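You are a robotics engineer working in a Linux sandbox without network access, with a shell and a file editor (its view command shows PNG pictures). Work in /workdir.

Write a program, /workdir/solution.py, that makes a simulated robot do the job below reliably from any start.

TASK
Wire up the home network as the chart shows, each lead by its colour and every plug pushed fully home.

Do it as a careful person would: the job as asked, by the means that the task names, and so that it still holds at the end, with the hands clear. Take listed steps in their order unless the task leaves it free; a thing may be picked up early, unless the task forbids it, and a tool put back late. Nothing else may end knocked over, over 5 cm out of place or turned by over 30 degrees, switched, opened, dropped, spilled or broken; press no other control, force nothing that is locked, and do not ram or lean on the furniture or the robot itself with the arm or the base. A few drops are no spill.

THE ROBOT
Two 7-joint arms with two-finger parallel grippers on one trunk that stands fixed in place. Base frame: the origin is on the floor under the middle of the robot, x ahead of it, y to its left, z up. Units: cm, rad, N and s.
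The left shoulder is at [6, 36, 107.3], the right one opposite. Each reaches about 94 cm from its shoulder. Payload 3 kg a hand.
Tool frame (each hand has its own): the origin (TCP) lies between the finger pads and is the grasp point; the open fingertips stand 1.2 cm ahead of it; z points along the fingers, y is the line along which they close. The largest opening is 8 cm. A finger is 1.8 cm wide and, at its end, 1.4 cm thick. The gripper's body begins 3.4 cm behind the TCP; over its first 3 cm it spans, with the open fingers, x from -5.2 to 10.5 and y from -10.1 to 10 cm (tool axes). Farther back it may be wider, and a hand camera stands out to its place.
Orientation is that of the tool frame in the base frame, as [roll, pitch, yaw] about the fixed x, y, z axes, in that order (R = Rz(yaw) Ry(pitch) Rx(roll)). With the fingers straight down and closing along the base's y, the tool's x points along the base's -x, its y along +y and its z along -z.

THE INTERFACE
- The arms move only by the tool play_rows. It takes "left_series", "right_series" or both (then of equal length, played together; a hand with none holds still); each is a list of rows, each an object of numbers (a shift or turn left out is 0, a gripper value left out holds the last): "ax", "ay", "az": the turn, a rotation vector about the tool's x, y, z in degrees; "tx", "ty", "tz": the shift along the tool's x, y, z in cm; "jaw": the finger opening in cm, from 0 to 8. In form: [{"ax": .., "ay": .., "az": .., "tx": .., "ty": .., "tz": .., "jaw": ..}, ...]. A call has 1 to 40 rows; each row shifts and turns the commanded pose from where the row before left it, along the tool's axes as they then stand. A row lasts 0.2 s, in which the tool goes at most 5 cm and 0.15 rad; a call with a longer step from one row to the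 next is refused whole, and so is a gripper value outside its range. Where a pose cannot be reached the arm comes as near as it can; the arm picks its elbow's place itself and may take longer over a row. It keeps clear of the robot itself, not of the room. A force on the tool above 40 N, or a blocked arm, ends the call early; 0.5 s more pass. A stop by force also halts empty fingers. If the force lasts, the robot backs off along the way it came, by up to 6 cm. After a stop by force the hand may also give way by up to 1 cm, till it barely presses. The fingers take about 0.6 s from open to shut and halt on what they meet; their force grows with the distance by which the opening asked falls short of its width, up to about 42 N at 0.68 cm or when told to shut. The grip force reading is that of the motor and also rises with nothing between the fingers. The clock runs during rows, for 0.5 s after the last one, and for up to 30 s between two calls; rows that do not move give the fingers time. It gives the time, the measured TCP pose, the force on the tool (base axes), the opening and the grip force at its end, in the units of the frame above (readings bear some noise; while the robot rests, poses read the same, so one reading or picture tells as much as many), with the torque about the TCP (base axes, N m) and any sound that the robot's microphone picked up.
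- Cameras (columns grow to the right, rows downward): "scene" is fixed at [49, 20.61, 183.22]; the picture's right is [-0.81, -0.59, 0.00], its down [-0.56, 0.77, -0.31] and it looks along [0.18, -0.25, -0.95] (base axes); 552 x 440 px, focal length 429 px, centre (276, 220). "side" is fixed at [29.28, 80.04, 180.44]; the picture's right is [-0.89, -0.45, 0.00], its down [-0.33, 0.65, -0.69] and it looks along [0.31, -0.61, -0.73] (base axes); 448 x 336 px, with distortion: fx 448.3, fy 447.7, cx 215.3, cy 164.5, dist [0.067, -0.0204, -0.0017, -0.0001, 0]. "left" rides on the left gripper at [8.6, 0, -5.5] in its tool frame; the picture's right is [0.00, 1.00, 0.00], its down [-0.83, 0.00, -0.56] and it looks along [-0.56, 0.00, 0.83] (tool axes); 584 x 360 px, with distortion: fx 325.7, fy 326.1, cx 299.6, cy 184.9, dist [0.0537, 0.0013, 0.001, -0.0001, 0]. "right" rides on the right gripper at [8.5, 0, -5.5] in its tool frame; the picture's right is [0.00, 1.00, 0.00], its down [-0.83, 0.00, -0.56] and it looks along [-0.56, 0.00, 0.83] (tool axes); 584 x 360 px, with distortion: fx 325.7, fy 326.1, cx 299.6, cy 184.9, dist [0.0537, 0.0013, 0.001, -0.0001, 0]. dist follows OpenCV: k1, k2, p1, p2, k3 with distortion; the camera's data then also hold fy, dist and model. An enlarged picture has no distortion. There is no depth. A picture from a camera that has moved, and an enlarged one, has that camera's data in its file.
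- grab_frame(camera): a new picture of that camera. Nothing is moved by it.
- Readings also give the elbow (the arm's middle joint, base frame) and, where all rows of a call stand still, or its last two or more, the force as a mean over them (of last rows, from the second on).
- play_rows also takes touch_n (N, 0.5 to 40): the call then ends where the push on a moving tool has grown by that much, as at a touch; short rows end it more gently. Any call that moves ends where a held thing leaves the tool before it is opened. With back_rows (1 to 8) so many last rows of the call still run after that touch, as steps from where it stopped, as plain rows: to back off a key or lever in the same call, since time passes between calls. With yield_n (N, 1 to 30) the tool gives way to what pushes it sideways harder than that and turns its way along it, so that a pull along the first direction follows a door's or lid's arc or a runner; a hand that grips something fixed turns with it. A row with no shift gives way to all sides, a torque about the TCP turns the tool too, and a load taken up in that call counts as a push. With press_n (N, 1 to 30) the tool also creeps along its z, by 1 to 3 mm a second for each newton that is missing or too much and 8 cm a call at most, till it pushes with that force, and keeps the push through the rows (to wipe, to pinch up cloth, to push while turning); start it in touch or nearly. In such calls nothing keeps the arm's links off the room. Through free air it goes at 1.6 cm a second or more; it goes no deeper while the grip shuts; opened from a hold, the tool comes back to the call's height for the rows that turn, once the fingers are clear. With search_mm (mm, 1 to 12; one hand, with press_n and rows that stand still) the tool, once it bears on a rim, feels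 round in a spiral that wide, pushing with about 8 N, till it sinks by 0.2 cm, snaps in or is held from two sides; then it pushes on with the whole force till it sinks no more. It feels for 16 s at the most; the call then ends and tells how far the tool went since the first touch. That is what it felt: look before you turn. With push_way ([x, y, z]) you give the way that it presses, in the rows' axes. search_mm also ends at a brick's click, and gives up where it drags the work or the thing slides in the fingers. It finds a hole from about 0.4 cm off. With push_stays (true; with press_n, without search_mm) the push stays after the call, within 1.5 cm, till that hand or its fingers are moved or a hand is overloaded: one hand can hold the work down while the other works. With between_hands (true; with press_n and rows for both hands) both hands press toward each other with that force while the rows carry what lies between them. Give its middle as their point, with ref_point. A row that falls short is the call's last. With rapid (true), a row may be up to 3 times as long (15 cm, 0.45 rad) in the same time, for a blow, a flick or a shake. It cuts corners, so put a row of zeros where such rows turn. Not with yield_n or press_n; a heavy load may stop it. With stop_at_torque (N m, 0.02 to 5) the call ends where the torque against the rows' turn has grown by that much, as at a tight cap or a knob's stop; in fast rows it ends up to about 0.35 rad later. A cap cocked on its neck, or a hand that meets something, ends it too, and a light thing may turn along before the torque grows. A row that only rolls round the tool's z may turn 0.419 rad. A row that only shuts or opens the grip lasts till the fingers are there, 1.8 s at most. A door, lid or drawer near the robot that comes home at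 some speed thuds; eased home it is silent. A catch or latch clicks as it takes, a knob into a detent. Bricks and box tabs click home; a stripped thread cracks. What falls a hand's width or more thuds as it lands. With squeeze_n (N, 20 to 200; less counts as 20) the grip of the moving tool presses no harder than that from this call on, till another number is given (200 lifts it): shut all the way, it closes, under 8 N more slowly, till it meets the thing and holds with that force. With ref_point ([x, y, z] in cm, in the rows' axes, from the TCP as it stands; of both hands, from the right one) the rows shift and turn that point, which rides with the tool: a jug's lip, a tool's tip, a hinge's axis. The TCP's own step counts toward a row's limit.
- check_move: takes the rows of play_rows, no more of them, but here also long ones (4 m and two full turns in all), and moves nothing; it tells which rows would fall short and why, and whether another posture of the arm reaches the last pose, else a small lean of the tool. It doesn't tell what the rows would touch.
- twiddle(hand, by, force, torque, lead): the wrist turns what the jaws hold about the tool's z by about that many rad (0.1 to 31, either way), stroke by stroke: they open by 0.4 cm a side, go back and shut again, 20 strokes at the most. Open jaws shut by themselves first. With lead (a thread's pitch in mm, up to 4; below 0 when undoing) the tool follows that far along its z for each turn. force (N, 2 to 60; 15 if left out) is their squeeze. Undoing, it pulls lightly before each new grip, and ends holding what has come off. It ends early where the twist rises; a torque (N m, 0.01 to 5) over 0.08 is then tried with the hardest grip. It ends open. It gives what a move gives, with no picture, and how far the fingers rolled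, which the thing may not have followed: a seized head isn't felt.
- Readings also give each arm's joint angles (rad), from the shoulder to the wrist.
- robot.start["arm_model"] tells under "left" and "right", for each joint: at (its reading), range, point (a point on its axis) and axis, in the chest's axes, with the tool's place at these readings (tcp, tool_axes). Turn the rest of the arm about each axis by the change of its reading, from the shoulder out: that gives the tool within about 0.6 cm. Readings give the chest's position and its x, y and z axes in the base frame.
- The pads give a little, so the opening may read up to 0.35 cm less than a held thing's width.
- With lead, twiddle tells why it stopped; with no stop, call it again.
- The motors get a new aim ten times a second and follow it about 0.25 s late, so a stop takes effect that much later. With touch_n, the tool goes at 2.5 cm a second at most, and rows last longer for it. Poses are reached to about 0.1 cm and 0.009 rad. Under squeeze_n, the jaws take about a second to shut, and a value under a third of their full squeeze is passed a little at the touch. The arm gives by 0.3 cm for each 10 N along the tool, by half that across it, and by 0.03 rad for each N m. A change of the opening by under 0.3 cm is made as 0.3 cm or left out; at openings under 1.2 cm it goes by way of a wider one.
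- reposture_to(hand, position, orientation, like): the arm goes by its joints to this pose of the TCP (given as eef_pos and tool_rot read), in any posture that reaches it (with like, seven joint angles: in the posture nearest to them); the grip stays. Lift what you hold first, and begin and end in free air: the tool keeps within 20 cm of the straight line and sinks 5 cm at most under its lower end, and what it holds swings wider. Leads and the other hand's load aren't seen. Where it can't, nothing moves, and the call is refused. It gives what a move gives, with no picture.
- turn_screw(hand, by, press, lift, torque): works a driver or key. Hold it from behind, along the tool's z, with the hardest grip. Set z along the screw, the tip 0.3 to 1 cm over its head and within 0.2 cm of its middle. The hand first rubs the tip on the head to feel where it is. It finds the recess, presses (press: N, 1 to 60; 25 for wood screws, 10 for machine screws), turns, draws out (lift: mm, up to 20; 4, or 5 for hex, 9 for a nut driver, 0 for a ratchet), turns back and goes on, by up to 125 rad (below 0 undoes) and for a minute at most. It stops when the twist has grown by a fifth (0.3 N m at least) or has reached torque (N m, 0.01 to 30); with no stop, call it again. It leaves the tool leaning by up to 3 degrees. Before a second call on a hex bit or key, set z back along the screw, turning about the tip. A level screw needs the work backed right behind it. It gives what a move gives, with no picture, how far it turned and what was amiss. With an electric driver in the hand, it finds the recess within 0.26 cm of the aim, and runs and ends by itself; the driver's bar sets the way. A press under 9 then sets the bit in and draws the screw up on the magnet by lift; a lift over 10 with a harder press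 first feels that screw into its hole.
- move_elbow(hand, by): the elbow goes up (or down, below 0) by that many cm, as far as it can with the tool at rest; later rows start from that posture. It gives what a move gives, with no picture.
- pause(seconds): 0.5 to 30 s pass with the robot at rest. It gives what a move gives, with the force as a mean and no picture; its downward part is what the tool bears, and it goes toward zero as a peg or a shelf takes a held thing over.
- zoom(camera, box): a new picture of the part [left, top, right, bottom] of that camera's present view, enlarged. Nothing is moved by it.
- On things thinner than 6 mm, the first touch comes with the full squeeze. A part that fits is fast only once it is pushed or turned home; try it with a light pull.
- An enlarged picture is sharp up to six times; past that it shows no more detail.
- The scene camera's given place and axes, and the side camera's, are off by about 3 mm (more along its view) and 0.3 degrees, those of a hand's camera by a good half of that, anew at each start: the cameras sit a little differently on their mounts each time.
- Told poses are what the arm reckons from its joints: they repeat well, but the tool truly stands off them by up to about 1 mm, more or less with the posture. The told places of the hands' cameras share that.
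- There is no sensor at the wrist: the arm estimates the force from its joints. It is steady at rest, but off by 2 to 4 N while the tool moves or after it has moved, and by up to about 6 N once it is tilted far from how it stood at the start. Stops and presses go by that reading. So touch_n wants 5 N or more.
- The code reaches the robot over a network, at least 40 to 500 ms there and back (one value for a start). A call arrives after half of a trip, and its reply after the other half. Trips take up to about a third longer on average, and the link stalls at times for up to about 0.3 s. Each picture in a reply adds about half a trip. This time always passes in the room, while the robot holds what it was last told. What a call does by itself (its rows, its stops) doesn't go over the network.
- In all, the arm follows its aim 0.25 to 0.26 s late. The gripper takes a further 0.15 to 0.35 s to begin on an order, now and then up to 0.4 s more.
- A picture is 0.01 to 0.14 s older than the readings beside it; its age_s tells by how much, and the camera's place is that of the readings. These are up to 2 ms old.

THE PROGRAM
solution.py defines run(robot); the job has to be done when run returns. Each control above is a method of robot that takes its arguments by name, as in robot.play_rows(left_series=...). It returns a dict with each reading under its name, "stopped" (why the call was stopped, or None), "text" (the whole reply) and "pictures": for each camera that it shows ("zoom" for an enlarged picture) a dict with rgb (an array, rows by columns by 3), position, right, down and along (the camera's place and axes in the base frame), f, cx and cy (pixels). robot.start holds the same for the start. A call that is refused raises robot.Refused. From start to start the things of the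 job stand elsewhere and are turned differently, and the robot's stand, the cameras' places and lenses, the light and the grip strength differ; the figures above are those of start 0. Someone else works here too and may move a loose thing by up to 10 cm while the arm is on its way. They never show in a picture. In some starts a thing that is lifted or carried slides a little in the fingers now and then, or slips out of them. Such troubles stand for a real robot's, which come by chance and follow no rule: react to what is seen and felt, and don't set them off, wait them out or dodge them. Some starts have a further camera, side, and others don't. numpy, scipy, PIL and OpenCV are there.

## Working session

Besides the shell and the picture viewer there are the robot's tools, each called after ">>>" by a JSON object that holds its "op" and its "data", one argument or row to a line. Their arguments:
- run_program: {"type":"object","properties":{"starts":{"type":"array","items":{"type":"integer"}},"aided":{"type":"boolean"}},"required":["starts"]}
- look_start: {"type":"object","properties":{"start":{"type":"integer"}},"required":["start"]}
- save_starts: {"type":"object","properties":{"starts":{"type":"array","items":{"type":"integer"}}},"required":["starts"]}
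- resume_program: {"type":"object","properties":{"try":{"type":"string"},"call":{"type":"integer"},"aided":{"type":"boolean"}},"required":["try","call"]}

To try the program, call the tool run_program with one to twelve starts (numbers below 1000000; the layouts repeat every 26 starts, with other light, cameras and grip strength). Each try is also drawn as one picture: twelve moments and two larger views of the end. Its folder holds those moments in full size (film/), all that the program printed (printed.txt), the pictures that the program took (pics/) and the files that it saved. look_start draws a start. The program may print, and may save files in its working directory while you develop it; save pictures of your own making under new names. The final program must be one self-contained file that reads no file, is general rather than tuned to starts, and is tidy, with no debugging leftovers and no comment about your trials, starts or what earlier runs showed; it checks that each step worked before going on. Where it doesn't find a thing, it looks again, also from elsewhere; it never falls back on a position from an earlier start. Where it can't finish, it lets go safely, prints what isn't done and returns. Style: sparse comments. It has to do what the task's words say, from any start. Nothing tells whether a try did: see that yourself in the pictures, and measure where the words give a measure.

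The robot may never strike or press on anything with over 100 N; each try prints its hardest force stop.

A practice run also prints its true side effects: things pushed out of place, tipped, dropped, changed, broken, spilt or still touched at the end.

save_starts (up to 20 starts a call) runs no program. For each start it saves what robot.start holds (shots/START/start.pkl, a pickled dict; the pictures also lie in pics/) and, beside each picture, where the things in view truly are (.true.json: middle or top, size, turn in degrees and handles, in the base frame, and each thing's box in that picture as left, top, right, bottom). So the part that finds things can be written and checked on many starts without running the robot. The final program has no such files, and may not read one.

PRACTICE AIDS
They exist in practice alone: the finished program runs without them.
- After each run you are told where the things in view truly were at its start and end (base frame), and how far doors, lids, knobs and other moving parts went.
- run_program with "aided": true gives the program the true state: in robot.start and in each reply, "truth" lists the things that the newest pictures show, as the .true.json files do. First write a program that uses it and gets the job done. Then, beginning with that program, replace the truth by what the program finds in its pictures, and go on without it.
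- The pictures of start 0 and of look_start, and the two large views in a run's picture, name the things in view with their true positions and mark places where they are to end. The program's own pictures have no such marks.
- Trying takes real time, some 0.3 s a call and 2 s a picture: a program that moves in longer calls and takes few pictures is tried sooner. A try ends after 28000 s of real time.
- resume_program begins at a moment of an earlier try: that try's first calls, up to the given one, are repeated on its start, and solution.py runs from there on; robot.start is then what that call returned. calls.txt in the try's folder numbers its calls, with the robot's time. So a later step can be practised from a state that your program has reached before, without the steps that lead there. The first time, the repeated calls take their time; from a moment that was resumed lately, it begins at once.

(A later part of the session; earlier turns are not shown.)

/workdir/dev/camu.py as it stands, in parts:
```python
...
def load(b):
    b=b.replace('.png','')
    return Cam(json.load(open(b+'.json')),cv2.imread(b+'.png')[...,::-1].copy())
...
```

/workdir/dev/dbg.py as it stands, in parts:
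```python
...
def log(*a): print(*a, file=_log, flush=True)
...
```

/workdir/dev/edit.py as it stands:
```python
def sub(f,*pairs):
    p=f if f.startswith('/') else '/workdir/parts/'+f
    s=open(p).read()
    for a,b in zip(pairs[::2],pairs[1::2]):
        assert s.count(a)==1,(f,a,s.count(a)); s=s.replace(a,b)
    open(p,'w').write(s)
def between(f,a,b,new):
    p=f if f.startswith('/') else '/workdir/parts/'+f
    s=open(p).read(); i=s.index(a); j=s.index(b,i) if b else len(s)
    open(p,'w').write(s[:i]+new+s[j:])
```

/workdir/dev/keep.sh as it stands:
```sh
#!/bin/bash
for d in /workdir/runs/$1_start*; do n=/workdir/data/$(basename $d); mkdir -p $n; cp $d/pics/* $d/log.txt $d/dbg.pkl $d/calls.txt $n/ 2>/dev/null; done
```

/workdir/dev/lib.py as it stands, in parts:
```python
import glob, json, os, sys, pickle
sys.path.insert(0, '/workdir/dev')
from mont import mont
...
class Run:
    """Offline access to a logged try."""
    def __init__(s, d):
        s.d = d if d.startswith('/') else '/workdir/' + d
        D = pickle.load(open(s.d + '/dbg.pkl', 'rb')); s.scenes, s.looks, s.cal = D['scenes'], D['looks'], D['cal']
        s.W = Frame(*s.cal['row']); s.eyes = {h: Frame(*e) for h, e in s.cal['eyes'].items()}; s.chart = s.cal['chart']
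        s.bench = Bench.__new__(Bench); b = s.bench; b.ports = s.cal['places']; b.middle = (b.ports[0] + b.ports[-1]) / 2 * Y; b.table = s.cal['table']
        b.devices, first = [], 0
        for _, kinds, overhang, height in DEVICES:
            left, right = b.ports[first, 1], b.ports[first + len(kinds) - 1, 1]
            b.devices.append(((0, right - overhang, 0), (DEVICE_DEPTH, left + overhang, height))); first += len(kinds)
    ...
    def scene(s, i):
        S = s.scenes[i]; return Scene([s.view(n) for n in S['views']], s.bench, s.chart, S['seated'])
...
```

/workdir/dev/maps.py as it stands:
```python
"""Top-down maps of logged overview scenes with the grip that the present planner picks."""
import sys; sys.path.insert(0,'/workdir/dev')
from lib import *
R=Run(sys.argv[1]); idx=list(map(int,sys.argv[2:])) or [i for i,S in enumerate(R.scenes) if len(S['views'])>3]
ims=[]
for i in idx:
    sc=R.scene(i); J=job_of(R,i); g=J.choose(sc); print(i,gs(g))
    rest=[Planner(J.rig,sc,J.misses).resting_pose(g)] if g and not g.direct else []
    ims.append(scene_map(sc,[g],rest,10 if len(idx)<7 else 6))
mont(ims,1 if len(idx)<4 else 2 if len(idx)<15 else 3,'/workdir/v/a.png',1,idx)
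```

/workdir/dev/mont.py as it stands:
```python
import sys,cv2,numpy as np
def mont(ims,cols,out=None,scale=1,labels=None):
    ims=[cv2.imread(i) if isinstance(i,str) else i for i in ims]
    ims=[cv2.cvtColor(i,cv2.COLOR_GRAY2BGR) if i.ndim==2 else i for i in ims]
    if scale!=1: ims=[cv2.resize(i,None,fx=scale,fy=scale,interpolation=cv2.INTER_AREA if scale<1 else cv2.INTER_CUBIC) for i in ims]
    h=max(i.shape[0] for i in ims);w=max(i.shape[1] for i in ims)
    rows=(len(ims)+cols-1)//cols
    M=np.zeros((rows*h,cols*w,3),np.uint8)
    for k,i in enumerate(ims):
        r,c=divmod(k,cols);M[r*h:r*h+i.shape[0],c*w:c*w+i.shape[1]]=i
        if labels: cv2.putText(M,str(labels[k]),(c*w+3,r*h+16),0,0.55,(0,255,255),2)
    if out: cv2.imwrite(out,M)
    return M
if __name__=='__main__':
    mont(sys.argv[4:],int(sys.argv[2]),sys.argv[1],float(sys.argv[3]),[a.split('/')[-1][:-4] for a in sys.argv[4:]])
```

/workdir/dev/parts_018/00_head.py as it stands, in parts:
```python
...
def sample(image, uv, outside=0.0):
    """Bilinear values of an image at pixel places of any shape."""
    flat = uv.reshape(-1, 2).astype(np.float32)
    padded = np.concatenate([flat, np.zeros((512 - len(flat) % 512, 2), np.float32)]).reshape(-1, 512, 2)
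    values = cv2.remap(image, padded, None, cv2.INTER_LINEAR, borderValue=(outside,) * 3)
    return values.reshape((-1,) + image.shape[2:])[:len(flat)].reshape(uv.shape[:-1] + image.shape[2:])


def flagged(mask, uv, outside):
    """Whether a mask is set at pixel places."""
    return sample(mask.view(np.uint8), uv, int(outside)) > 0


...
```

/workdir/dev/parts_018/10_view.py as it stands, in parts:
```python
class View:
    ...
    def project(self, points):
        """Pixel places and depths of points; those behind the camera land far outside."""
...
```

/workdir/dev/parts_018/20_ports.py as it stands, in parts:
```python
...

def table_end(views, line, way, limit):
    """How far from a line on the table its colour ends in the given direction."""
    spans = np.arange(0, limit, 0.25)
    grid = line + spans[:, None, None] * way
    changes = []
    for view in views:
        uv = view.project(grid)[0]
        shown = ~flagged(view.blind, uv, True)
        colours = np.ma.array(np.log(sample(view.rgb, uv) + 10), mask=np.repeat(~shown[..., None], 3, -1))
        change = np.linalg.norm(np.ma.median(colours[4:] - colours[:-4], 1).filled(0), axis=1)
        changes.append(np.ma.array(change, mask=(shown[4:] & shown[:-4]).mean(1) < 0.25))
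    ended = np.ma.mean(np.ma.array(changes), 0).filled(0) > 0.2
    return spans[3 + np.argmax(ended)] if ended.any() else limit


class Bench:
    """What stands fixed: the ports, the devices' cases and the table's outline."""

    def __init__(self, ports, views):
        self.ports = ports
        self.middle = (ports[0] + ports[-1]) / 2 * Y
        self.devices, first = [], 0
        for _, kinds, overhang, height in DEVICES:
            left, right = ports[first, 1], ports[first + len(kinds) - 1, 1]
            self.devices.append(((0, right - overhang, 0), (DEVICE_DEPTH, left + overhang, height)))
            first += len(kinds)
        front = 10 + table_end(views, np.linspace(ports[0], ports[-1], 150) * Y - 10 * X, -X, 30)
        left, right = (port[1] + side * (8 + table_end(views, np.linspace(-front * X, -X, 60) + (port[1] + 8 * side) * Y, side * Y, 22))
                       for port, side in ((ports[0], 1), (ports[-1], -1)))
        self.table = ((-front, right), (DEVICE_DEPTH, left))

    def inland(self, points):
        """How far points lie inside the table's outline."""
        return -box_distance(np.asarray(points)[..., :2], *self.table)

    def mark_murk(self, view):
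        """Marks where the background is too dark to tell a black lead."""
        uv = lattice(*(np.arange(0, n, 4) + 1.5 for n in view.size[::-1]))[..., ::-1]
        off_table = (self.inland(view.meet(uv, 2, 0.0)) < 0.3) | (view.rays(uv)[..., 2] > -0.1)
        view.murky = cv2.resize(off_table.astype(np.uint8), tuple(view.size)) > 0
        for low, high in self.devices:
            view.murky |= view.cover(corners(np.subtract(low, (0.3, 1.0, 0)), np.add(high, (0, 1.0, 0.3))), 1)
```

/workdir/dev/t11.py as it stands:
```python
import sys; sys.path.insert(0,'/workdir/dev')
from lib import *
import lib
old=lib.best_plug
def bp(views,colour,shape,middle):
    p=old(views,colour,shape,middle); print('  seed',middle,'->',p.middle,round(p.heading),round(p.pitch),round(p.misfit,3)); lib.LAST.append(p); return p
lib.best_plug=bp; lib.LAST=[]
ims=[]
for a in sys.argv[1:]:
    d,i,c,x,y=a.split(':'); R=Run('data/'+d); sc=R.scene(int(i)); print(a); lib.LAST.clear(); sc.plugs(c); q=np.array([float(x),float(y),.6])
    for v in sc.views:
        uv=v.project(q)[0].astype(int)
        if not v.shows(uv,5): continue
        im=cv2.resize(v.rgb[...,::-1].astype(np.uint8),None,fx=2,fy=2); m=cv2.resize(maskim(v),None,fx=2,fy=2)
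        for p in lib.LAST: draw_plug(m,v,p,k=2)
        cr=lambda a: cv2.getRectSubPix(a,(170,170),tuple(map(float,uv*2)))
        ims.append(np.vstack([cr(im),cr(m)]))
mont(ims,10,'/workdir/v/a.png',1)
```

```bash
cd /workdir; bash dev/keep.sh 019; python3 dev/summ.py 019; grep -E "SCENE|CHOOSE|TAKE|PLUGIN|REST|MADEROOM" data/019_start51/log.txt | sed -n 18,80p | cut -c1-260
```

```text
51 r3119  0:red0 2:red~ 4:gre9 6:gre7 8:red2+ 10:bla4 12:bla~ 14:bla~ 16:bla~ 18:? 20:yel5[s] 22:yel3 24:blu6 26:blu8 28:bla1++!P[snag] 30:bla~ 32:bla~ 34:bla~ 36:bla~ 38:bla~ 40:bla~ Q 43:bla~ 45:bla~ 47:bla= 49:bla~ 51:bla~ 53:bla~ 56:bla~ 58:bla~ 60:bla~ 62:bla~ 65:bla~ 67:bla~ 69:bla~ 71:bla~ 74:bla~ 76:bla~ 78:bla~ 80:bla~ 83:bla~ 85:bla~ 87:bla~ 89:bla~ 92:bla~ 94:bla~ 96:bla~ 98:bla~ 101:bla~ 103:bla~ 105:bla~ 107:bla~ 110:bla~
65 r1538  0:yel~ 2:gre~ 4:bla~ 6:gre9 8:gre~ 10:gre7 12:bla4 Q 14:bla~ 16:bla1+ 18:red0 20:red2 22:blu6 24:blu~ 26:blu8 28:yel5!T!tip 30:yel5!T!tip 32:yel5!T!tip 34:yel5!T!tip 36:yel5!T!tip 38:yel5!T!tip 40:yel5 42:yel~!T 44:yel3[snag]!P[snag] 46:yel~ 48:yel3
74 r1056  0:red~ 2:gre9 4:gre~ 6:gre7 8:red0 10:red2 12:bla4+ 14:bla~ 16:bla1 18:blu~ 20:yel3 22:yel5 24:blu6 26:blu8
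77 r917  0:red0 2:red~ 4:gre9 6:gre7 8:red2 10:blu6 12:blu8 14:bla4 16:bla1 18:yel5[s] 20:yel3
  CHOOSE red direct port2 left cost2.5 [ -9.  -20.8   1.6 -52.5  28.9] open2.8 behind0.0 flip0
  TAKE True
  PLUGIN True
SCENE 10 #152 r385 [0, 2, 7, 9] yel(-11,5,0.6 h77 p-2 m0.03) yel(-21,-31,0.7 h-109 p-2 m0.05) blu(-8,-80,0.6 h-71 p2 m0.03) blu(-20,-43,0.5 h109 p2 m0.03) bla(-10,-40,0.5 h-78 p3 m0.04) ('MISSING', [('black', array([-19.,  -3.,   1.]))])
  CHOOSE black direct port4 right cost2.6 [-10.6 -39.1   1.5 -78.4  13.1] open2.8 behind0.0 flip0
  TAKE True
  PLUGIN True
SCENE 12 #180 r457 [0, 2, 4, 7, 9] yel(-11,5,0.6 h75 p-1 m0.03) yel(-20,-31,0.7 h-114 p-2 m0.04) blu(-8,-80,0.7 h-70 p-1 m0.02) blu(-20,-43,0.5 h109 p3 m0.03) ('MISSING', [('black', array([-19.,  -3.,   1.]))])
  CHOOSE black pinch port1 right cost7.9 [-16.3 -28.3   1.3 -26.9   5. ] open1.6 behind4.7 flip180
  TAKE True
  REST [-11.   -36.99   1.87 -79.58   5.     0.  ]
SCENE 14 #205 r529 [0, 2, 4, 7, 9] yel(-11,5,0.6 h71 p-0 m0.03) yel(-17,-32,0.8 h-104 p1 m0.03) blu(-8,-80,0.6 h-72 p4 m0.03) blu(-20,-43,0.5 h109 p2 m0.04) ('MISSING', [('black', array([-20., -15.,   1.]))])
  CHOOSE black pinch port1 right cost9.9 [-14.7 -33.8   1.3 -28.7   5. ] open3.0 behind6.6 flip180
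  TAKE True
  REST [-12.   -18.79   1.87  78.2    5.     0.  ]
SCENE 16 #231 r608 [0, 2, 4, 7, 9] yel(-9,7,0.6 h58 p0 m0.03) yel(-16,-26,0.6 h-75 p2 m0.04) blu(-8,-80,0.6 h-71 p1 m0.03) blu(-20,-43,0.5 h109 p3 m0.04) ('MISSING', [('black', array([-26.,  -5.,   1.]))])
  CHOOSE black pinch port1 left cost9.2 [-15.6 -16.7   1.3 -48.4   5. ] open1.6 behind5.6 flip180
  TAKE True
  REST [ -11.    -25.92    1.87 -109.59    5.      0.  ]
SCENE 18 #259 r675 [0, 2, 4, 7, 9] yel(-10,8,0.6 h70 p-3 m0.03) yel(-15,-29,0.7 h-95 p4 m0.04) blu(-8,-80,0.7 h-71 p0 m0.02) blu(-20,-43,0.5 h109 p2 m0.03) bla(-16,-11,1.0 h-40 p-6 m0.06 ERR -0.3,0.3,-0.4,127,-23) 
  CHOOSE black direct port1 left cost2.2 [-17.2 -10.5   2.  -39.7   4.1] open2.8 behind0.0 flip0
SCENE 20 #275 r693 [0, 2, 4, 7, 9] yel(-10,8,0.8 h70 p-7 m0.03) yel(-15,-29,0.6 h-95 p4 m0.04) blu(-8,-80,0.6 h-70 p-1 m0.02) blu(-20,-43,0.5 h109 p2 m0.03) bla(-17,-11,0.8 h21 p-18 m0.12 ERR 0.5,-0.4,-0.6,-172,-11) 
  CHOOSE yellow direct port5 left cost5.0 [-15.3 -28.3   1.6 -95.2  31. ] open2.2 behind0.0 flip0
  TAKE True
  PLUGIN True
SCENE 22 #307 r794 [0, 2, 4, 5, 7, 9] yel(-17,-5,1.1 h101 p-9 m0.03) blu(-8,-80,0.6 h-72 p4 m0.03) blu(-20,-43,0.5 h109 p2 m0.04) ('MISSING', [('black', array([-17., -10.,   1.]))])
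  CHOOSE yellow direct port3 left cost7.1 [-16.8  -6.7   2.1 101.    0.9] open3.1 behind0.0 flip0
  TAKE True
  PLUGIN True
SCENE 24 #335 r881 [0, 2, 3, 4, 5, 7, 9] blu(-8,-80,0.6 h-71 p2 m0.02) blu(-20,-43,0.5 h109 p4 m0.04) ('MISSING', [('black', array([-18., -10.,   1.]))])
  CHOOSE blue direct port6 right cost5.5 [-19.3 -44.    1.5 109.3  13.9] open3.1 behind0.0 flip0
  TAKE True
  PLUGIN True
SCENE 26 #365 r943 [0, 2, 3, 4, 5, 6, 7, 9] blu(-12,-70,0.5 h-82 p3 m0.03) bla(-18,-10,1.2 h-22 p-18 m0.09 ERR 0.4,-0.4,0.1,142,-4) 
  CHOOSE blue direct port8 right cost4.6 [-11.9 -68.6   1.6 -82.2  31. ] open3.1 behind0.0 flip0
  TAKE True
  PLUGIN True
SCENE 28 #393 r1027 [0, 2, 3, 4, 5, 6, 7, 8, 9] bla(-18,-10,1.0 h-3 p9 m0.12 ERR 0.5,0.4,-0.2,161,-13) 
  CHOOSE black direct port1 left cost7.2 [-19.4 -10.3   1.5  -3.   19.2] open2.8 behind0.0 flip0
  TAKE True
  PLUGIN False
  REST [-11.    -6.54   2.04 -14.67  20.17   0.  ]
SCENE 30 #427 r1254 [0, 2, 3, 4, 5, 6, 7, 8, 9] bla(-9,-6,0.6 h149 p0 m0.05) 
  CHOOSE black pinch port1 right cost16.2 [ -8.9 -18.7   2.   47.1  25. ] open2.2 behind12.2 flip0
  TAKE True
  REST [-11.   -21.72   5.17  43.63  25.     0.  ]
SCENE 32 #450 r1306 [0, 2, 3, 4, 5, 6, 7, 8, 9] bla(-6,-9,0.7 h128 p-7 m0.05 ERR -0.2,-0.0,-0.2,-18,0) 
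  CHOOSE black pinch port1 right cost19.4 [ -9.  -18.6   3.5  44.8  15. ] open2.2 behind9.0 flip0
  TAKE True
  REST [-11.   -21.76   4.97  30.99   5.     0.  ]
SCENE 34 #474 r1360 [0, 2, 3, 4, 5, 6, 7, 8, 9] bla(-12,-6,0.5 h142 p-0 m0.04) 
  CHOOSE black pinch port1 right cost17.7 [-11.8 -19.3   1.5  59.7  25. ] open2.2 behind12.2 flip0
  TAKE True
  REST [-10.   -20.82   5.37  47.34  25.     0.  ]
SCENE 36 #499 r1410 [0, 2, 3, 4, 5, 6, 7, 8, 9] bla(-8,-9,0.8 h138 p4 m0.06) 
  CHOOSE black pinch port1 right cost21.5 [ -9.2 -18.5   3.7  45.3  15. ] open2.2 behind9.0 flip0
  TAKE True
  REST [-11.   -21.44   5.09  28.14  15.     0.  ]
SCENE 38 #522 r1457 [0, 2, 3, 4, 5, 6, 7, 8, 9] bla(-10,-8,0.6 h137 p2 m0.06) 
  CHOOSE black pinch port1 right cost20.6 [-11.8 -19.5   2.4  70.1   5. ] open1.6 behind10.6 flip0
  TAKE True
  REST [-10.   -18.06   4.57  33.99   5.     0.  ]
SCENE 40 #545 r1500 [0, 2, 3, 4, 5, 6, 7, 8, 9] bla(-7,-9,0.7 h129 p-1 m0.05) 
```

```bash
cd /workdir; python3 dev/t11.py 019_start51:0:black:-19:-3 019_start51:12:black:-19:-3 019_start51:14:black:-20:-15 019_start51:16:black:-26:-5 019_start51:18:black:-16:-11 019_start51:28:black:-18:-10; cp v/a.png v/b.png; python3 dev/maps.py data/019_start51 0 12 14 16 18 28
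```

```text
019_start51:0:black:-19:-3
  seed [-10.68 -39.68   0.65] -> [-10.42 -40.08   0.47] -79 5 0.032
019_start51:12:black:-19:-3
019_start51:14:black:-20:-15
019_start51:16:black:-26:-5
019_start51:18:black:-16:-11
  seed [-16.22 -11.31   1.05] -> [-15.94 -11.49   1.  ] -40 -6 0.058
019_start51:28:black:-18:-10
  seed [-17.12 -10.44   0.65] -> [-17.84 -10.43   0.96] -3 9 0.118
0 red direct port0 left cost3.1 [-5.   7.   1.4 84.9  0.1] open2.8 behind0.0 flip0
12 black pinch port1 right cost7.9 [-16.3 -28.3   1.3 -26.9   5. ] open1.6 behind4.7 flip180
14 black pinch port1 right cost9.9 [-14.7 -33.8   1.3 -28.7   5. ] open3.0 behind6.6 flip180
16 black pinch port1 left cost9.2 [-15.6 -16.7   1.3 -48.4   5. ] open1.6 behind5.6 flip180
18 black direct port1 left cost2.2 [-17.2 -10.5   2.  -39.7   4.1] open2.8 behind0.0 flip0
28 black direct port1 left cost7.2 [-19.4 -10.3   1.5  -3.   19.2] open2.8 behind0.0 flip0
```

View /workdir/v/b.png

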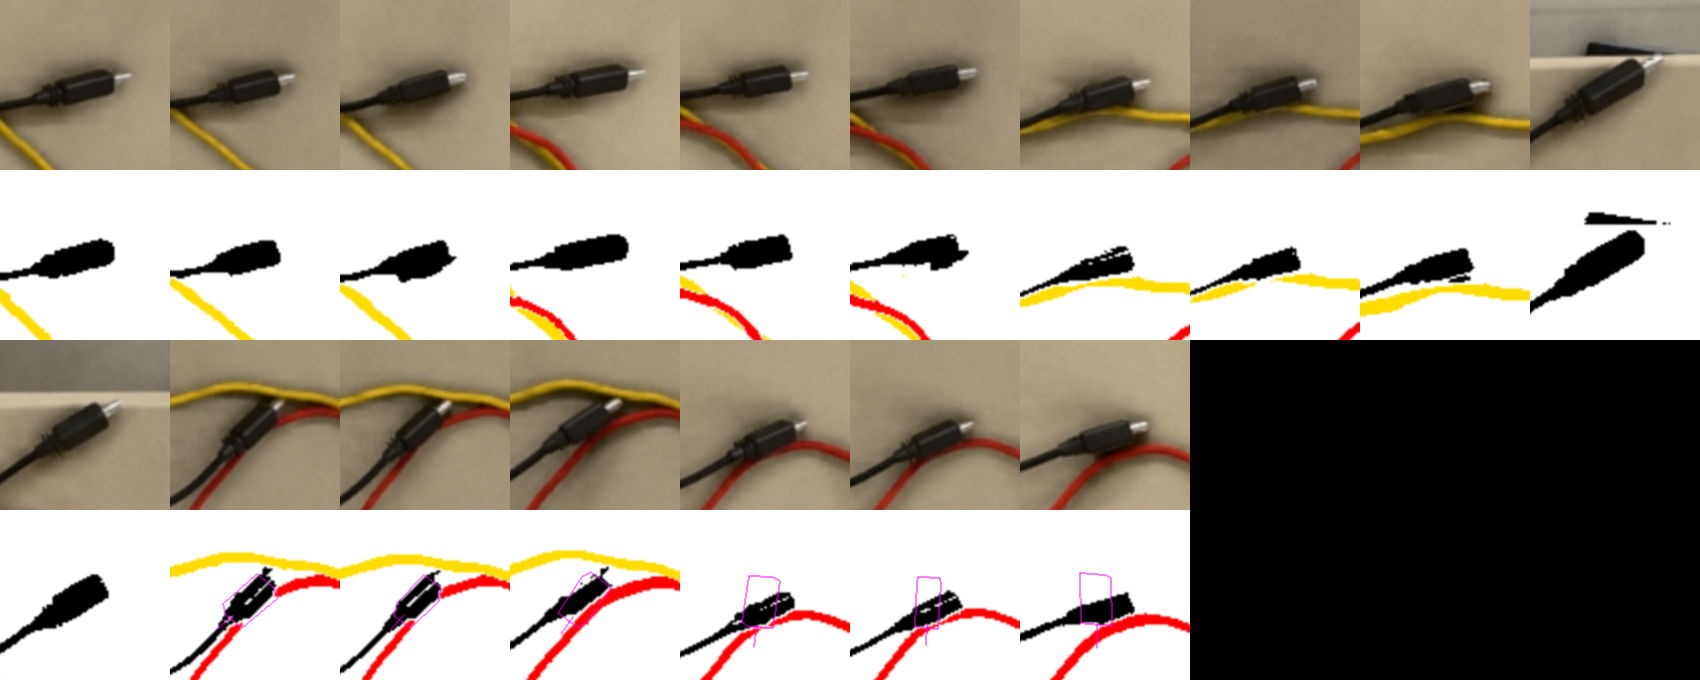

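View /workdir/v/a.png

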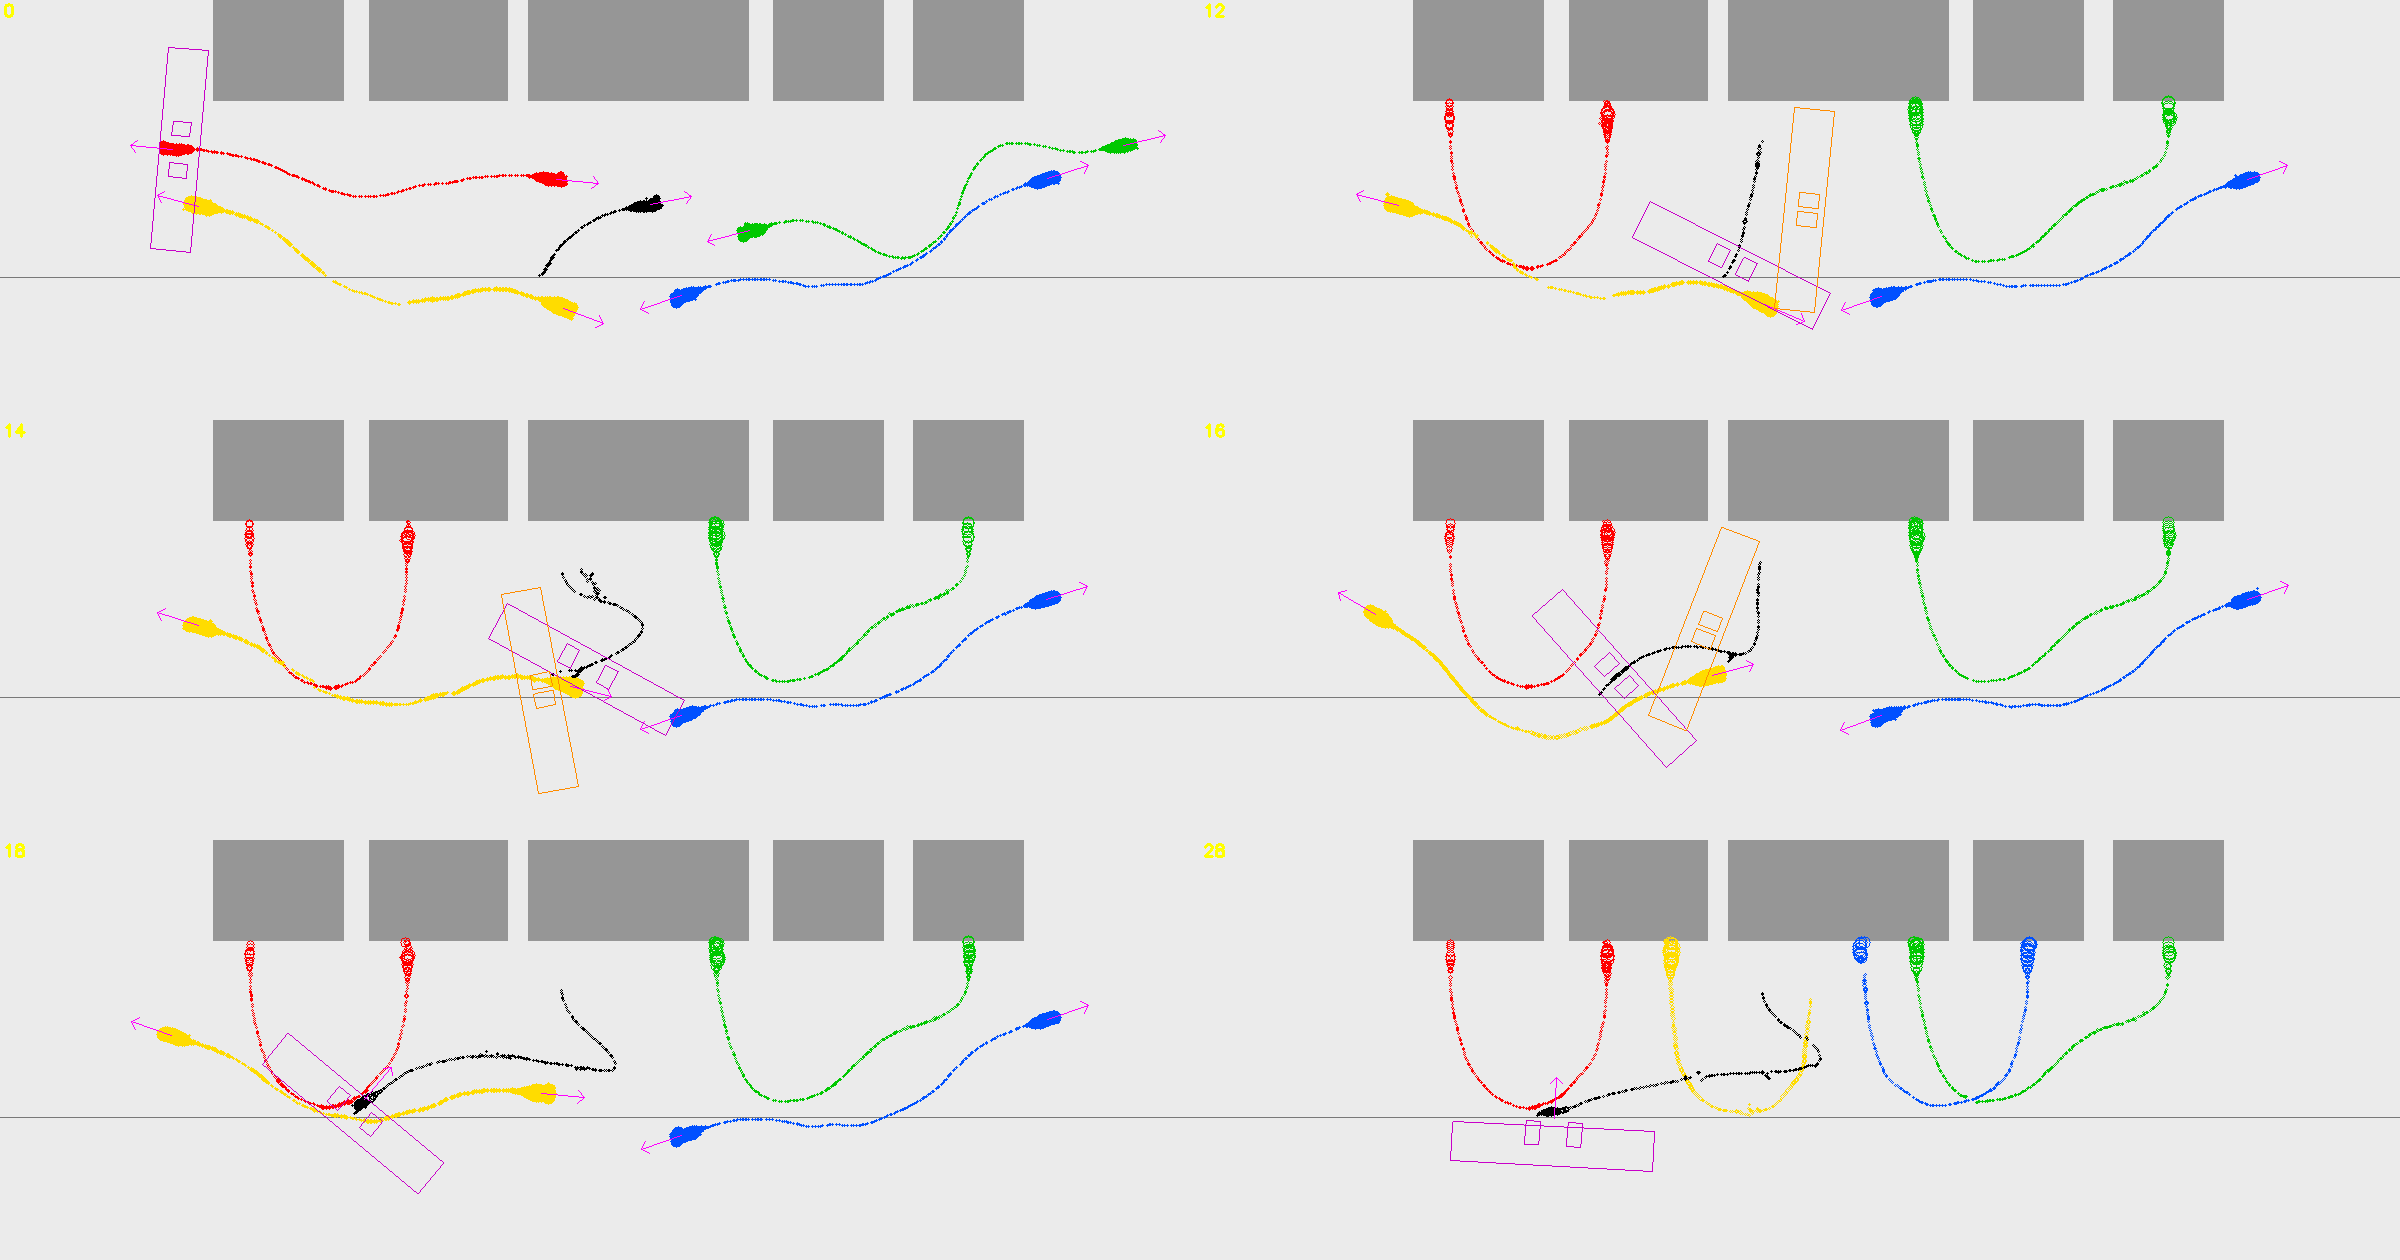

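```bash
cd /workdir; cat > dev/t13.py <<'E'
import sys; sys.path.insert(0,'/workdir/dev')
from lib import *
o=[]
for d in sorted(glob.glob('data/*')):
    try: c=pickle.load(open(d+'/dbg.pkl','rb'))['cal']
    except Exception: continue
    t=c['table']
    if np.ndim(t)==2: o.append('%s L%d %.1f %.1f %.1f'%(d[5:].replace('_start',':'),int(d.split('start')[1])%26,t[0][0],t[0][1],t[1][1]))
print(' | '.join(o))
R=Run('data/019_start51'); sc=R.scene(0); ports=R.bench.ports
line=np.linspace(ports[0], ports[-1], 150) * Y - 10 * X
spans=np.arange(0,30,.25); grid=line+spans[:,None,None]*-X; ims=[]
for view in sc.views:
    uv = view.project(grid)[0]; shown = ~flagged(view.blind, uv, True)
    colours = np.ma.array(np.log(sample(view.rgb, uv) + 10), mask=np.repeat(~shown[..., None], 3, -1))
    change = np.linalg.norm(np.ma.median(colours[4:] - colours[:-4], 1).filled(0), axis=1)
    print((shown[4:] & shown[:-4]).mean(1)[24:40].round(2), change[24:40].round(2))
    ims.append(view.rgb[...,::-1].astype(np.uint8))
mont(ims,3,'/workdir/v/a.png',1)
E
python3 dev/t13.py
```

```text
010:0 L0 -26.8 -101.9 30.0 | 010:2 L2 -26.8 -101.7 30.0 | 010:21 L21 -26.8 -101.7 30.0 | 010:7 L7 -26.8 -101.9 30.0 | 011:1 L1 -26.8 -101.7 30.0 | 011:10 L10 -26.8 -101.7 30.0 | 011:11 L11 -26.8 -101.7 30.0 | 011:2 L2 -26.8 -101.7 30.0 | 011:21 L21 -26.8 -101.7 30.0 | 011:3 L3 -26.8 -101.7 30.0 | 011:4 L4 -26.8 -101.7 30.0 | 011:5 L5 -26.8 -101.9 30.0 | 011:6 L6 -26.8 -101.8 30.0 | 011:7 L7 -26.8 -101.8 30.0 | 011:8 L8 -26.8 -101.7 30.0 | 011:9 L9 -26.8 -101.7 30.0 | 014:0 L0 -26.8 -101.9 30.0 | 014:12 L12 -26.8 -101.8 30.0 | 014:13 L13 -26.8 -101.9 30.0 | 014:14 L14 -26.8 -101.8 30.0 | 014:15 L15 -26.8 -102.0 30.0 | 014:16 L16 -26.8 -101.7 30.0 | 014:17 L17 -26.8 -101.8 30.0 | 014:18 L18 -26.8 -101.8 30.0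 | 014:19 L19 -26.8 -101.8 30.0 | 014:20 L20 -26.8 -101.8 30.0 | 014:22 L22 -26.8 -101.9 30.0 | 014:23 L23 -27.0 -101.8 30.0 | 015:13 L13 -26.8 -101.9 30.0 | 016:13 L13 -26.8 -101.9 30.0 | 017:24 L24 -26.8 -101.9 30.0 | 017:25 L25 -26.8 -101.9 30.0 | 017:27 L1 -26.8 -101.8 30.0 | 017:28 L2 -26.8 -101.9 30.0 | 017:29 L3 -26.8 -101.8 30.0 | 017:30 L4 -26.8 -101.8 30.0 | 017:31 L5 -26.8 -101.8 30.0 | 017:32 L6 -26.8 -101.6 30.0 | 017:39 L13 -26.8 -101.8 30.0 | 017:41 L15 -26.8 -101.9 30.0 | 017:47 L21 -26.8 -101.8 30.0 | 017:48 L22 -26.8 -101.7 30.0 | 018:26 L0 -26.8 -101.8 30.0 | 018:33 L7 -26.8 -101.9 30.0 | 018:34 L8 -26.8 -101.8 30.0 | 018:35 L9 -26.8 -101.8 30.0 | 018:36 L10 -26.5 -101.9 30.0 | 018:37 L11 -26.8 -101.9 30.0 | 018:38 L12 -26.8 -101.8 30.0 | 018:40 L14 -26.8 -101.8 30.0 | 018:51 L25 -17.8 -101.8 30.0 | 018:54 L2 -26.8 -101.8 30.0 | 018:73 L21 -26.8 -101.8 30.0 | 019:51 L25 -17.8 -101.8 30.0 | 019:65 L13 -26.8 -101.8 30.0 | 019:74 L22 -26.8 -101.7 30.0 | 019:77 L25 -26.8 -101.9 30.0
[0.72 0.72 0.72 0.72 0.72 0.71 0.71 0.71 0.71 0.71 0.71 0.71 0.71 0.71 0.7  0.7 ] [0.03 0.04 0.06 0.08 0.22 0.22 0.24 0.12 0.07 0.1  0.19 0.13 0.13 0.13 0.12 0.07]
[0.69 0.69 0.69 0.69 0.69 0.69 0.69 0.69 0.69 0.69 0.68 0.68 0.68 0.68 0.68 0.67] [0.01 0.02 0.03 0.06 0.23 0.25 0.07 0.01 0.03 0.1  0.24 0.11 0.05 0.04 0.02 0.02]
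[0.57 0.57 0.57 0.57 0.57 0.57 0.57 0.57 0.57 0.56 0.56 0.56 0.56 0.56 0.56 0.55] [0.02 0.02 0.03 0.04 0.1  0.15 0.19 0.08 0.07 0.03 0.07 0.08 0.11 0.12 0.19 0.13]
[0.55 0.55 0.55 0.55 0.55 0.55 0.55 0.55 0.55 0.54 0.54 0.54 0.54 0.54 0.54 0.53] [0.01 0.01 0.03 0.2  0.4  0.08 0.05 0.01 0.04 0.08 0.14 0.1  0.06 0.04 0.01 0.01]
[0.43 0.43 0.43 0.42 0.42 0.42 0.42 0.42 0.42 0.41 0.41 0.41 0.41 0.41 0.41 0.41] [0.03 0.04 0.05 0.07 0.33 0.53 0.57 0.62 0.32 0.19 0.35 0.37 0.35 0.4  0.33 0.26]
[0.4  0.4  0.4  0.4  0.4  0.4  0.4  0.39 0.39 0.39 0.39 0.39 0.39 0.39 0.39 0.39] [0.02 0.04 0.14 0.41 0.61 0.59 0.15 0.17 0.38 0.42 0.23 0.11 0.08 0.05 0.03 0.02]
```

```bash
cd /workdir; python3 - <<'E'
import sys; sys.path.insert(0,'dev')
from edit import *
sub('20_ports.py','''its colour ends in the given direction."""''','''its colour ends in the given direction; narrow stripes, such as leads, don't count."""''',
"""        colours = np.ma.array(np.log(sample(view.rgb, uv) + 10), mask=np.repeat(~shown[..., None], 3, -1))
""","""        colours = ndimage.median_filter(np.log(sample(view.rgb, uv) + 10), (17, 1, 1))
        colours = np.ma.array(colours, mask=np.repeat(~shown[..., None], 3, -1))
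""")
E
cat > dev/t13.py <<'E'
import sys; sys.path.insert(0,'/workdir/dev')
from lib import *
import inspect, lib
src=open('/workdir/parts/20_ports.py').read(); src=src[src.index('def table_end'):src.index('class Bench')]
P=[]
exec(src.replace("    ended =","    P.append(np.ma.mean(np.ma.array(changes), 0).filled(0))\n    ended ="),lib.__dict__.update(P=P) or lib.__dict__)
o=[]
for d in sorted(glob.glob('data/01[0-9]*')):
    if not glob.glob(d+'/*.png'): continue
    try: R=Run(d); views=[R.view(n) for n in R.scenes[0]['views']]
    except Exception as e: continue
    P.clear(); b=Bench(R.bench.ports,views); t=b.table
    o.append('%s %.1f %.0f %.0f (%.2f %.2f; %.2f %.2f)'%(d[5:].replace('_start',':'),t[0][0],t[0][1],t[1][1],P[0][:58].max(),P[0][60:70].max(),P[1].max(),P[2].max()))
print(' | '.join(o))
E
python3 dev/t13.py
```

```text
010:0 -26.8 -102 30 (0.02 0.77; 0.01 0.00) | 010:2 -26.8 -102 30 (0.02 0.72; 0.01 0.00) | 010:21 -26.8 -102 30 (0.02 0.82; 0.00 0.01) | 010:7 -26.8 -102 30 (0.02 0.74; 0.01 0.01) | 011:1 -27.5 -102 30 (0.02 0.37; 0.01 0.02) | 011:10 -26.8 -102 30 (0.02 0.57; 0.01 0.01) | 011:11 -26.8 -102 30 (0.01 0.49; 0.01 0.01) | 011:2 -26.8 -102 30 (0.02 0.54; 0.01 0.01) | 011:21 -26.8 -102 30 (0.03 0.61; 0.01 0.01) | 011:3 -26.8 -102 30 (0.02 0.54; 0.01 0.01) | 011:4 -26.8 -102 30 (0.02 0.49; 0.00 0.01) | 011:5 -26.8 -102 30 (0.02 0.60; 0.01 0.01) | 011:6 -26.8 -102 30 (0.03 0.57; 0.01 0.01) | 011:7 -26.8 -102 30 (0.02 0.55; 0.01 0.01) | 011:8 -26.8 -102 30 (0.02 0.56; 0.01 0.02) | 011:9 -26.8 -102 30 (0.02 0.51; 0.01 0.01) | 014:0 -26.8 -102 30 (0.02 0.59; 0.01 0.01) | 014:12 -26.8 -102 30 (0.02 0.62; 0.01 0.01) | 014:13 -26.8 -102 30 (0.02 0.67; 0.01 0.01) | 014:14 -26.8 -102 30 (0.02 0.68; 0.01 0.01) | 014:15 -26.8 -102 30 (0.02 0.57; 0.01 0.01) |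 014:16 -26.8 -102 30 (0.02 0.54; 0.01 0.02) | 014:17 -26.8 -102 30 (0.02 0.59; 0.01 0.01) | 014:18 -26.8 -102 30 (0.02 0.59; 0.01 0.01) | 014:19 -26.8 -102 30 (0.01 0.50; 0.01 0.01) | 014:20 -26.8 -102 30 (0.02 0.64; 0.01 0.01) | 014:22 -26.8 -102 30 (0.03 0.60; 0.01 0.01) | 014:23 -27.2 -102 30 (0.01 0.31; 0.01 0.01) | 015:13 -26.8 -102 30 (0.02 0.67; 0.01 0.01) | 016:13 -26.8 -102 30 (0.02 0.66; 0.01 0.01) | 017:24 -26.8 -102 30 (0.02 0.59; 0.01 0.01) | 017:25 -26.8 -102 30 (0.03 0.60; 0.01 0.01) | 017:27 -26.8 -102 30 (0.04 0.54; 0.01 0.01) | 017:28 -26.8 -102 30 (0.02 0.55; 0.01 0.01) | 017:29 -26.8 -102 30 (0.02 0.64; 0.02 0.01) | 017:30 -26.8 -102 30 (0.03 0.57; 0.01 0.01) | 017:31 -26.8 -102 30 (0.02 0.62; 0.01 0.01) | 017:32 -26.8 -102 30 (0.02 0.58; 0.01 0.01) | 017:39 -26.8 -102 30 (0.02 0.64; 0.01 0.01) | 017:41 -26.8 -102 30 (0.02 0.57; 0.01 0.01) | 017:47 -26.8 -102 30 (0.02 0.58; 0.00 0.01) | 017:48 -26.8 -102 30 (0.03 0.62; 0.01 0.01) | 019:51 -27.5 -102 30 (0.03 0.42; 0.01 0.01) | 019:65 -26.8 -102 30 (0.02 0.59; 0.01 0.01) | 019:74 -26.8 -102 30 (0.03 0.65; 0.01 0.01) | 019:77 -26.8 -102 30 (0.03 0.68; 0.01 0.01)
```

```bash
cd /workdir; sed -i 's/\.filled(0) > 0\.2$/.filled(0) > 0.14/' parts/20_ports.py; grep -n "ended =" parts/20_ports.py; python3 - <<'E'
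import pickle
p='/workdir/data/019_start51/dbg.pkl'; D=pickle.load(open(p,'rb')); t=D['cal']['table']; D['cal']['table']=((-26.8,t[0][1]),t[1]); pickle.dump(D,open(p,'wb'))
E
python3 dev/maps.py data/019_start51 30 32 34 42 47 49; grep -B3 -A1 MADEROOM data/019_start51/log.txt | cut -c1-200 | head -20
```

```text
145:    ended = np.ma.mean(np.ma.array(changes), 0).filled(0) > 0.14
30 black pinch port1 right cost16.2 [ -8.9 -18.7   2.   47.1  25. ] open2.2 behind12.2 flip0
32 black pinch port1 right cost19.4 [ -9.  -18.6   3.5  44.8  15. ] open2.2 behind9.0 flip0
34 black pinch port1 right cost17.7 [-11.8 -19.3   1.5  59.7  25. ] open2.2 behind12.2 flip0
42 black pinch port1 right cost29.6 [-11.  -21.6   1.3  37.2   5. ] open1.6 behind14.3 flip0
47 black body port1 right cost20.0 [ -9.6 -11.3   1.4 136.7  -0.3] open2.3 behind0.0 flip0
49 black pinch port1 right cost25.1 [-12.  -17.4   2.1  90.2  15. ] open1.6 behind10.5 flip0
SCENE 42 #570 r1544 [0, 2, 3, 4, 5, 6, 7, 8, 9]  ('MISSING', [('black', array([-10.,  -8.,   1.]))])
  REPOSTURE right [-0.29  0.26 -0.01  1.83 -0.05  1.22 -0.27] time_s: 1001.9 left_eef_pos: [62.31, 53.83, 101.86] left_tool_rot: [-3.14, -0.177, 3.134] left_conta
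  CHOOSE black pinch port1 right cost29.6 [-11.  -21.6   1.3  37.2   5. ] open1.6 behind14.3 flip0
  MADEROOM set()
SCENE 43 #583 r1560 [0, 2, 3, 4, 5, 6, 7, 8, 9] bla(-9,-8,0.6 h134 p-1 m0.05) 
--
   #726 t1233 l 3 [-11.73 -20.25  15.01  42.17  -0.17  -0.32] w 2.21 F [1. 1. 1.]     q0.4,0.6,0.1
SCENE 55 #729 r1893 [0, 2, 3, 4, 5, 6, 7, 8, 9]  ('MISSING', [('black', array([ -9., -10.,   1.]))])
  CHOOSE black pinch port1 right cost26.7 [-12.  -20.8   2.1  65.5   5. ] open2.2 behind3.0 flip0
  MADEROOM set()
SCENE 56 #740 r1904 [0, 2, 3, 4, 5, 6, 7, 8, 9] bla(-9,-10,0.6 h100 p-4 m0.08) 
--
   #832 t1383 l 3 [-11.73 -22.5   14.93  42.29  -0.23   0.09] w 2.24 F [1. 1. 0.]     q0.4,0.7,0.2
SCENE 64 #835 r2085 [0, 2, 3, 4, 5, 6, 7, 8, 9]  ('MISSING', [('black', array([-8., -8.,  1.]))])
  CHOOSE black pinch port1 right cost34.9 [-11.9 -20.8   1.4  62.8  15. ] open3.0 behind14.2 flip0
  MADEROOM set()
SCENE 65 #846 r2098 [0, 2, 3, 4, 5, 6, 7, 8, 9] bla(-8,-8,0.7 h107 p-4 m0.07) 
--
   #937 t1533 l 5 [-10.63 -20.44  15.08  54.09  -0.4   -0.09] w 2.21 F [ 0.  1. -1.]     q0.6,0.7,-0.1
SCENE 73 #940 r2285 [0, 2, 3, 4, 5, 6, 7, 8, 9]  ('MISSING', [('black', array([-9., -7.,  1.]))])
```

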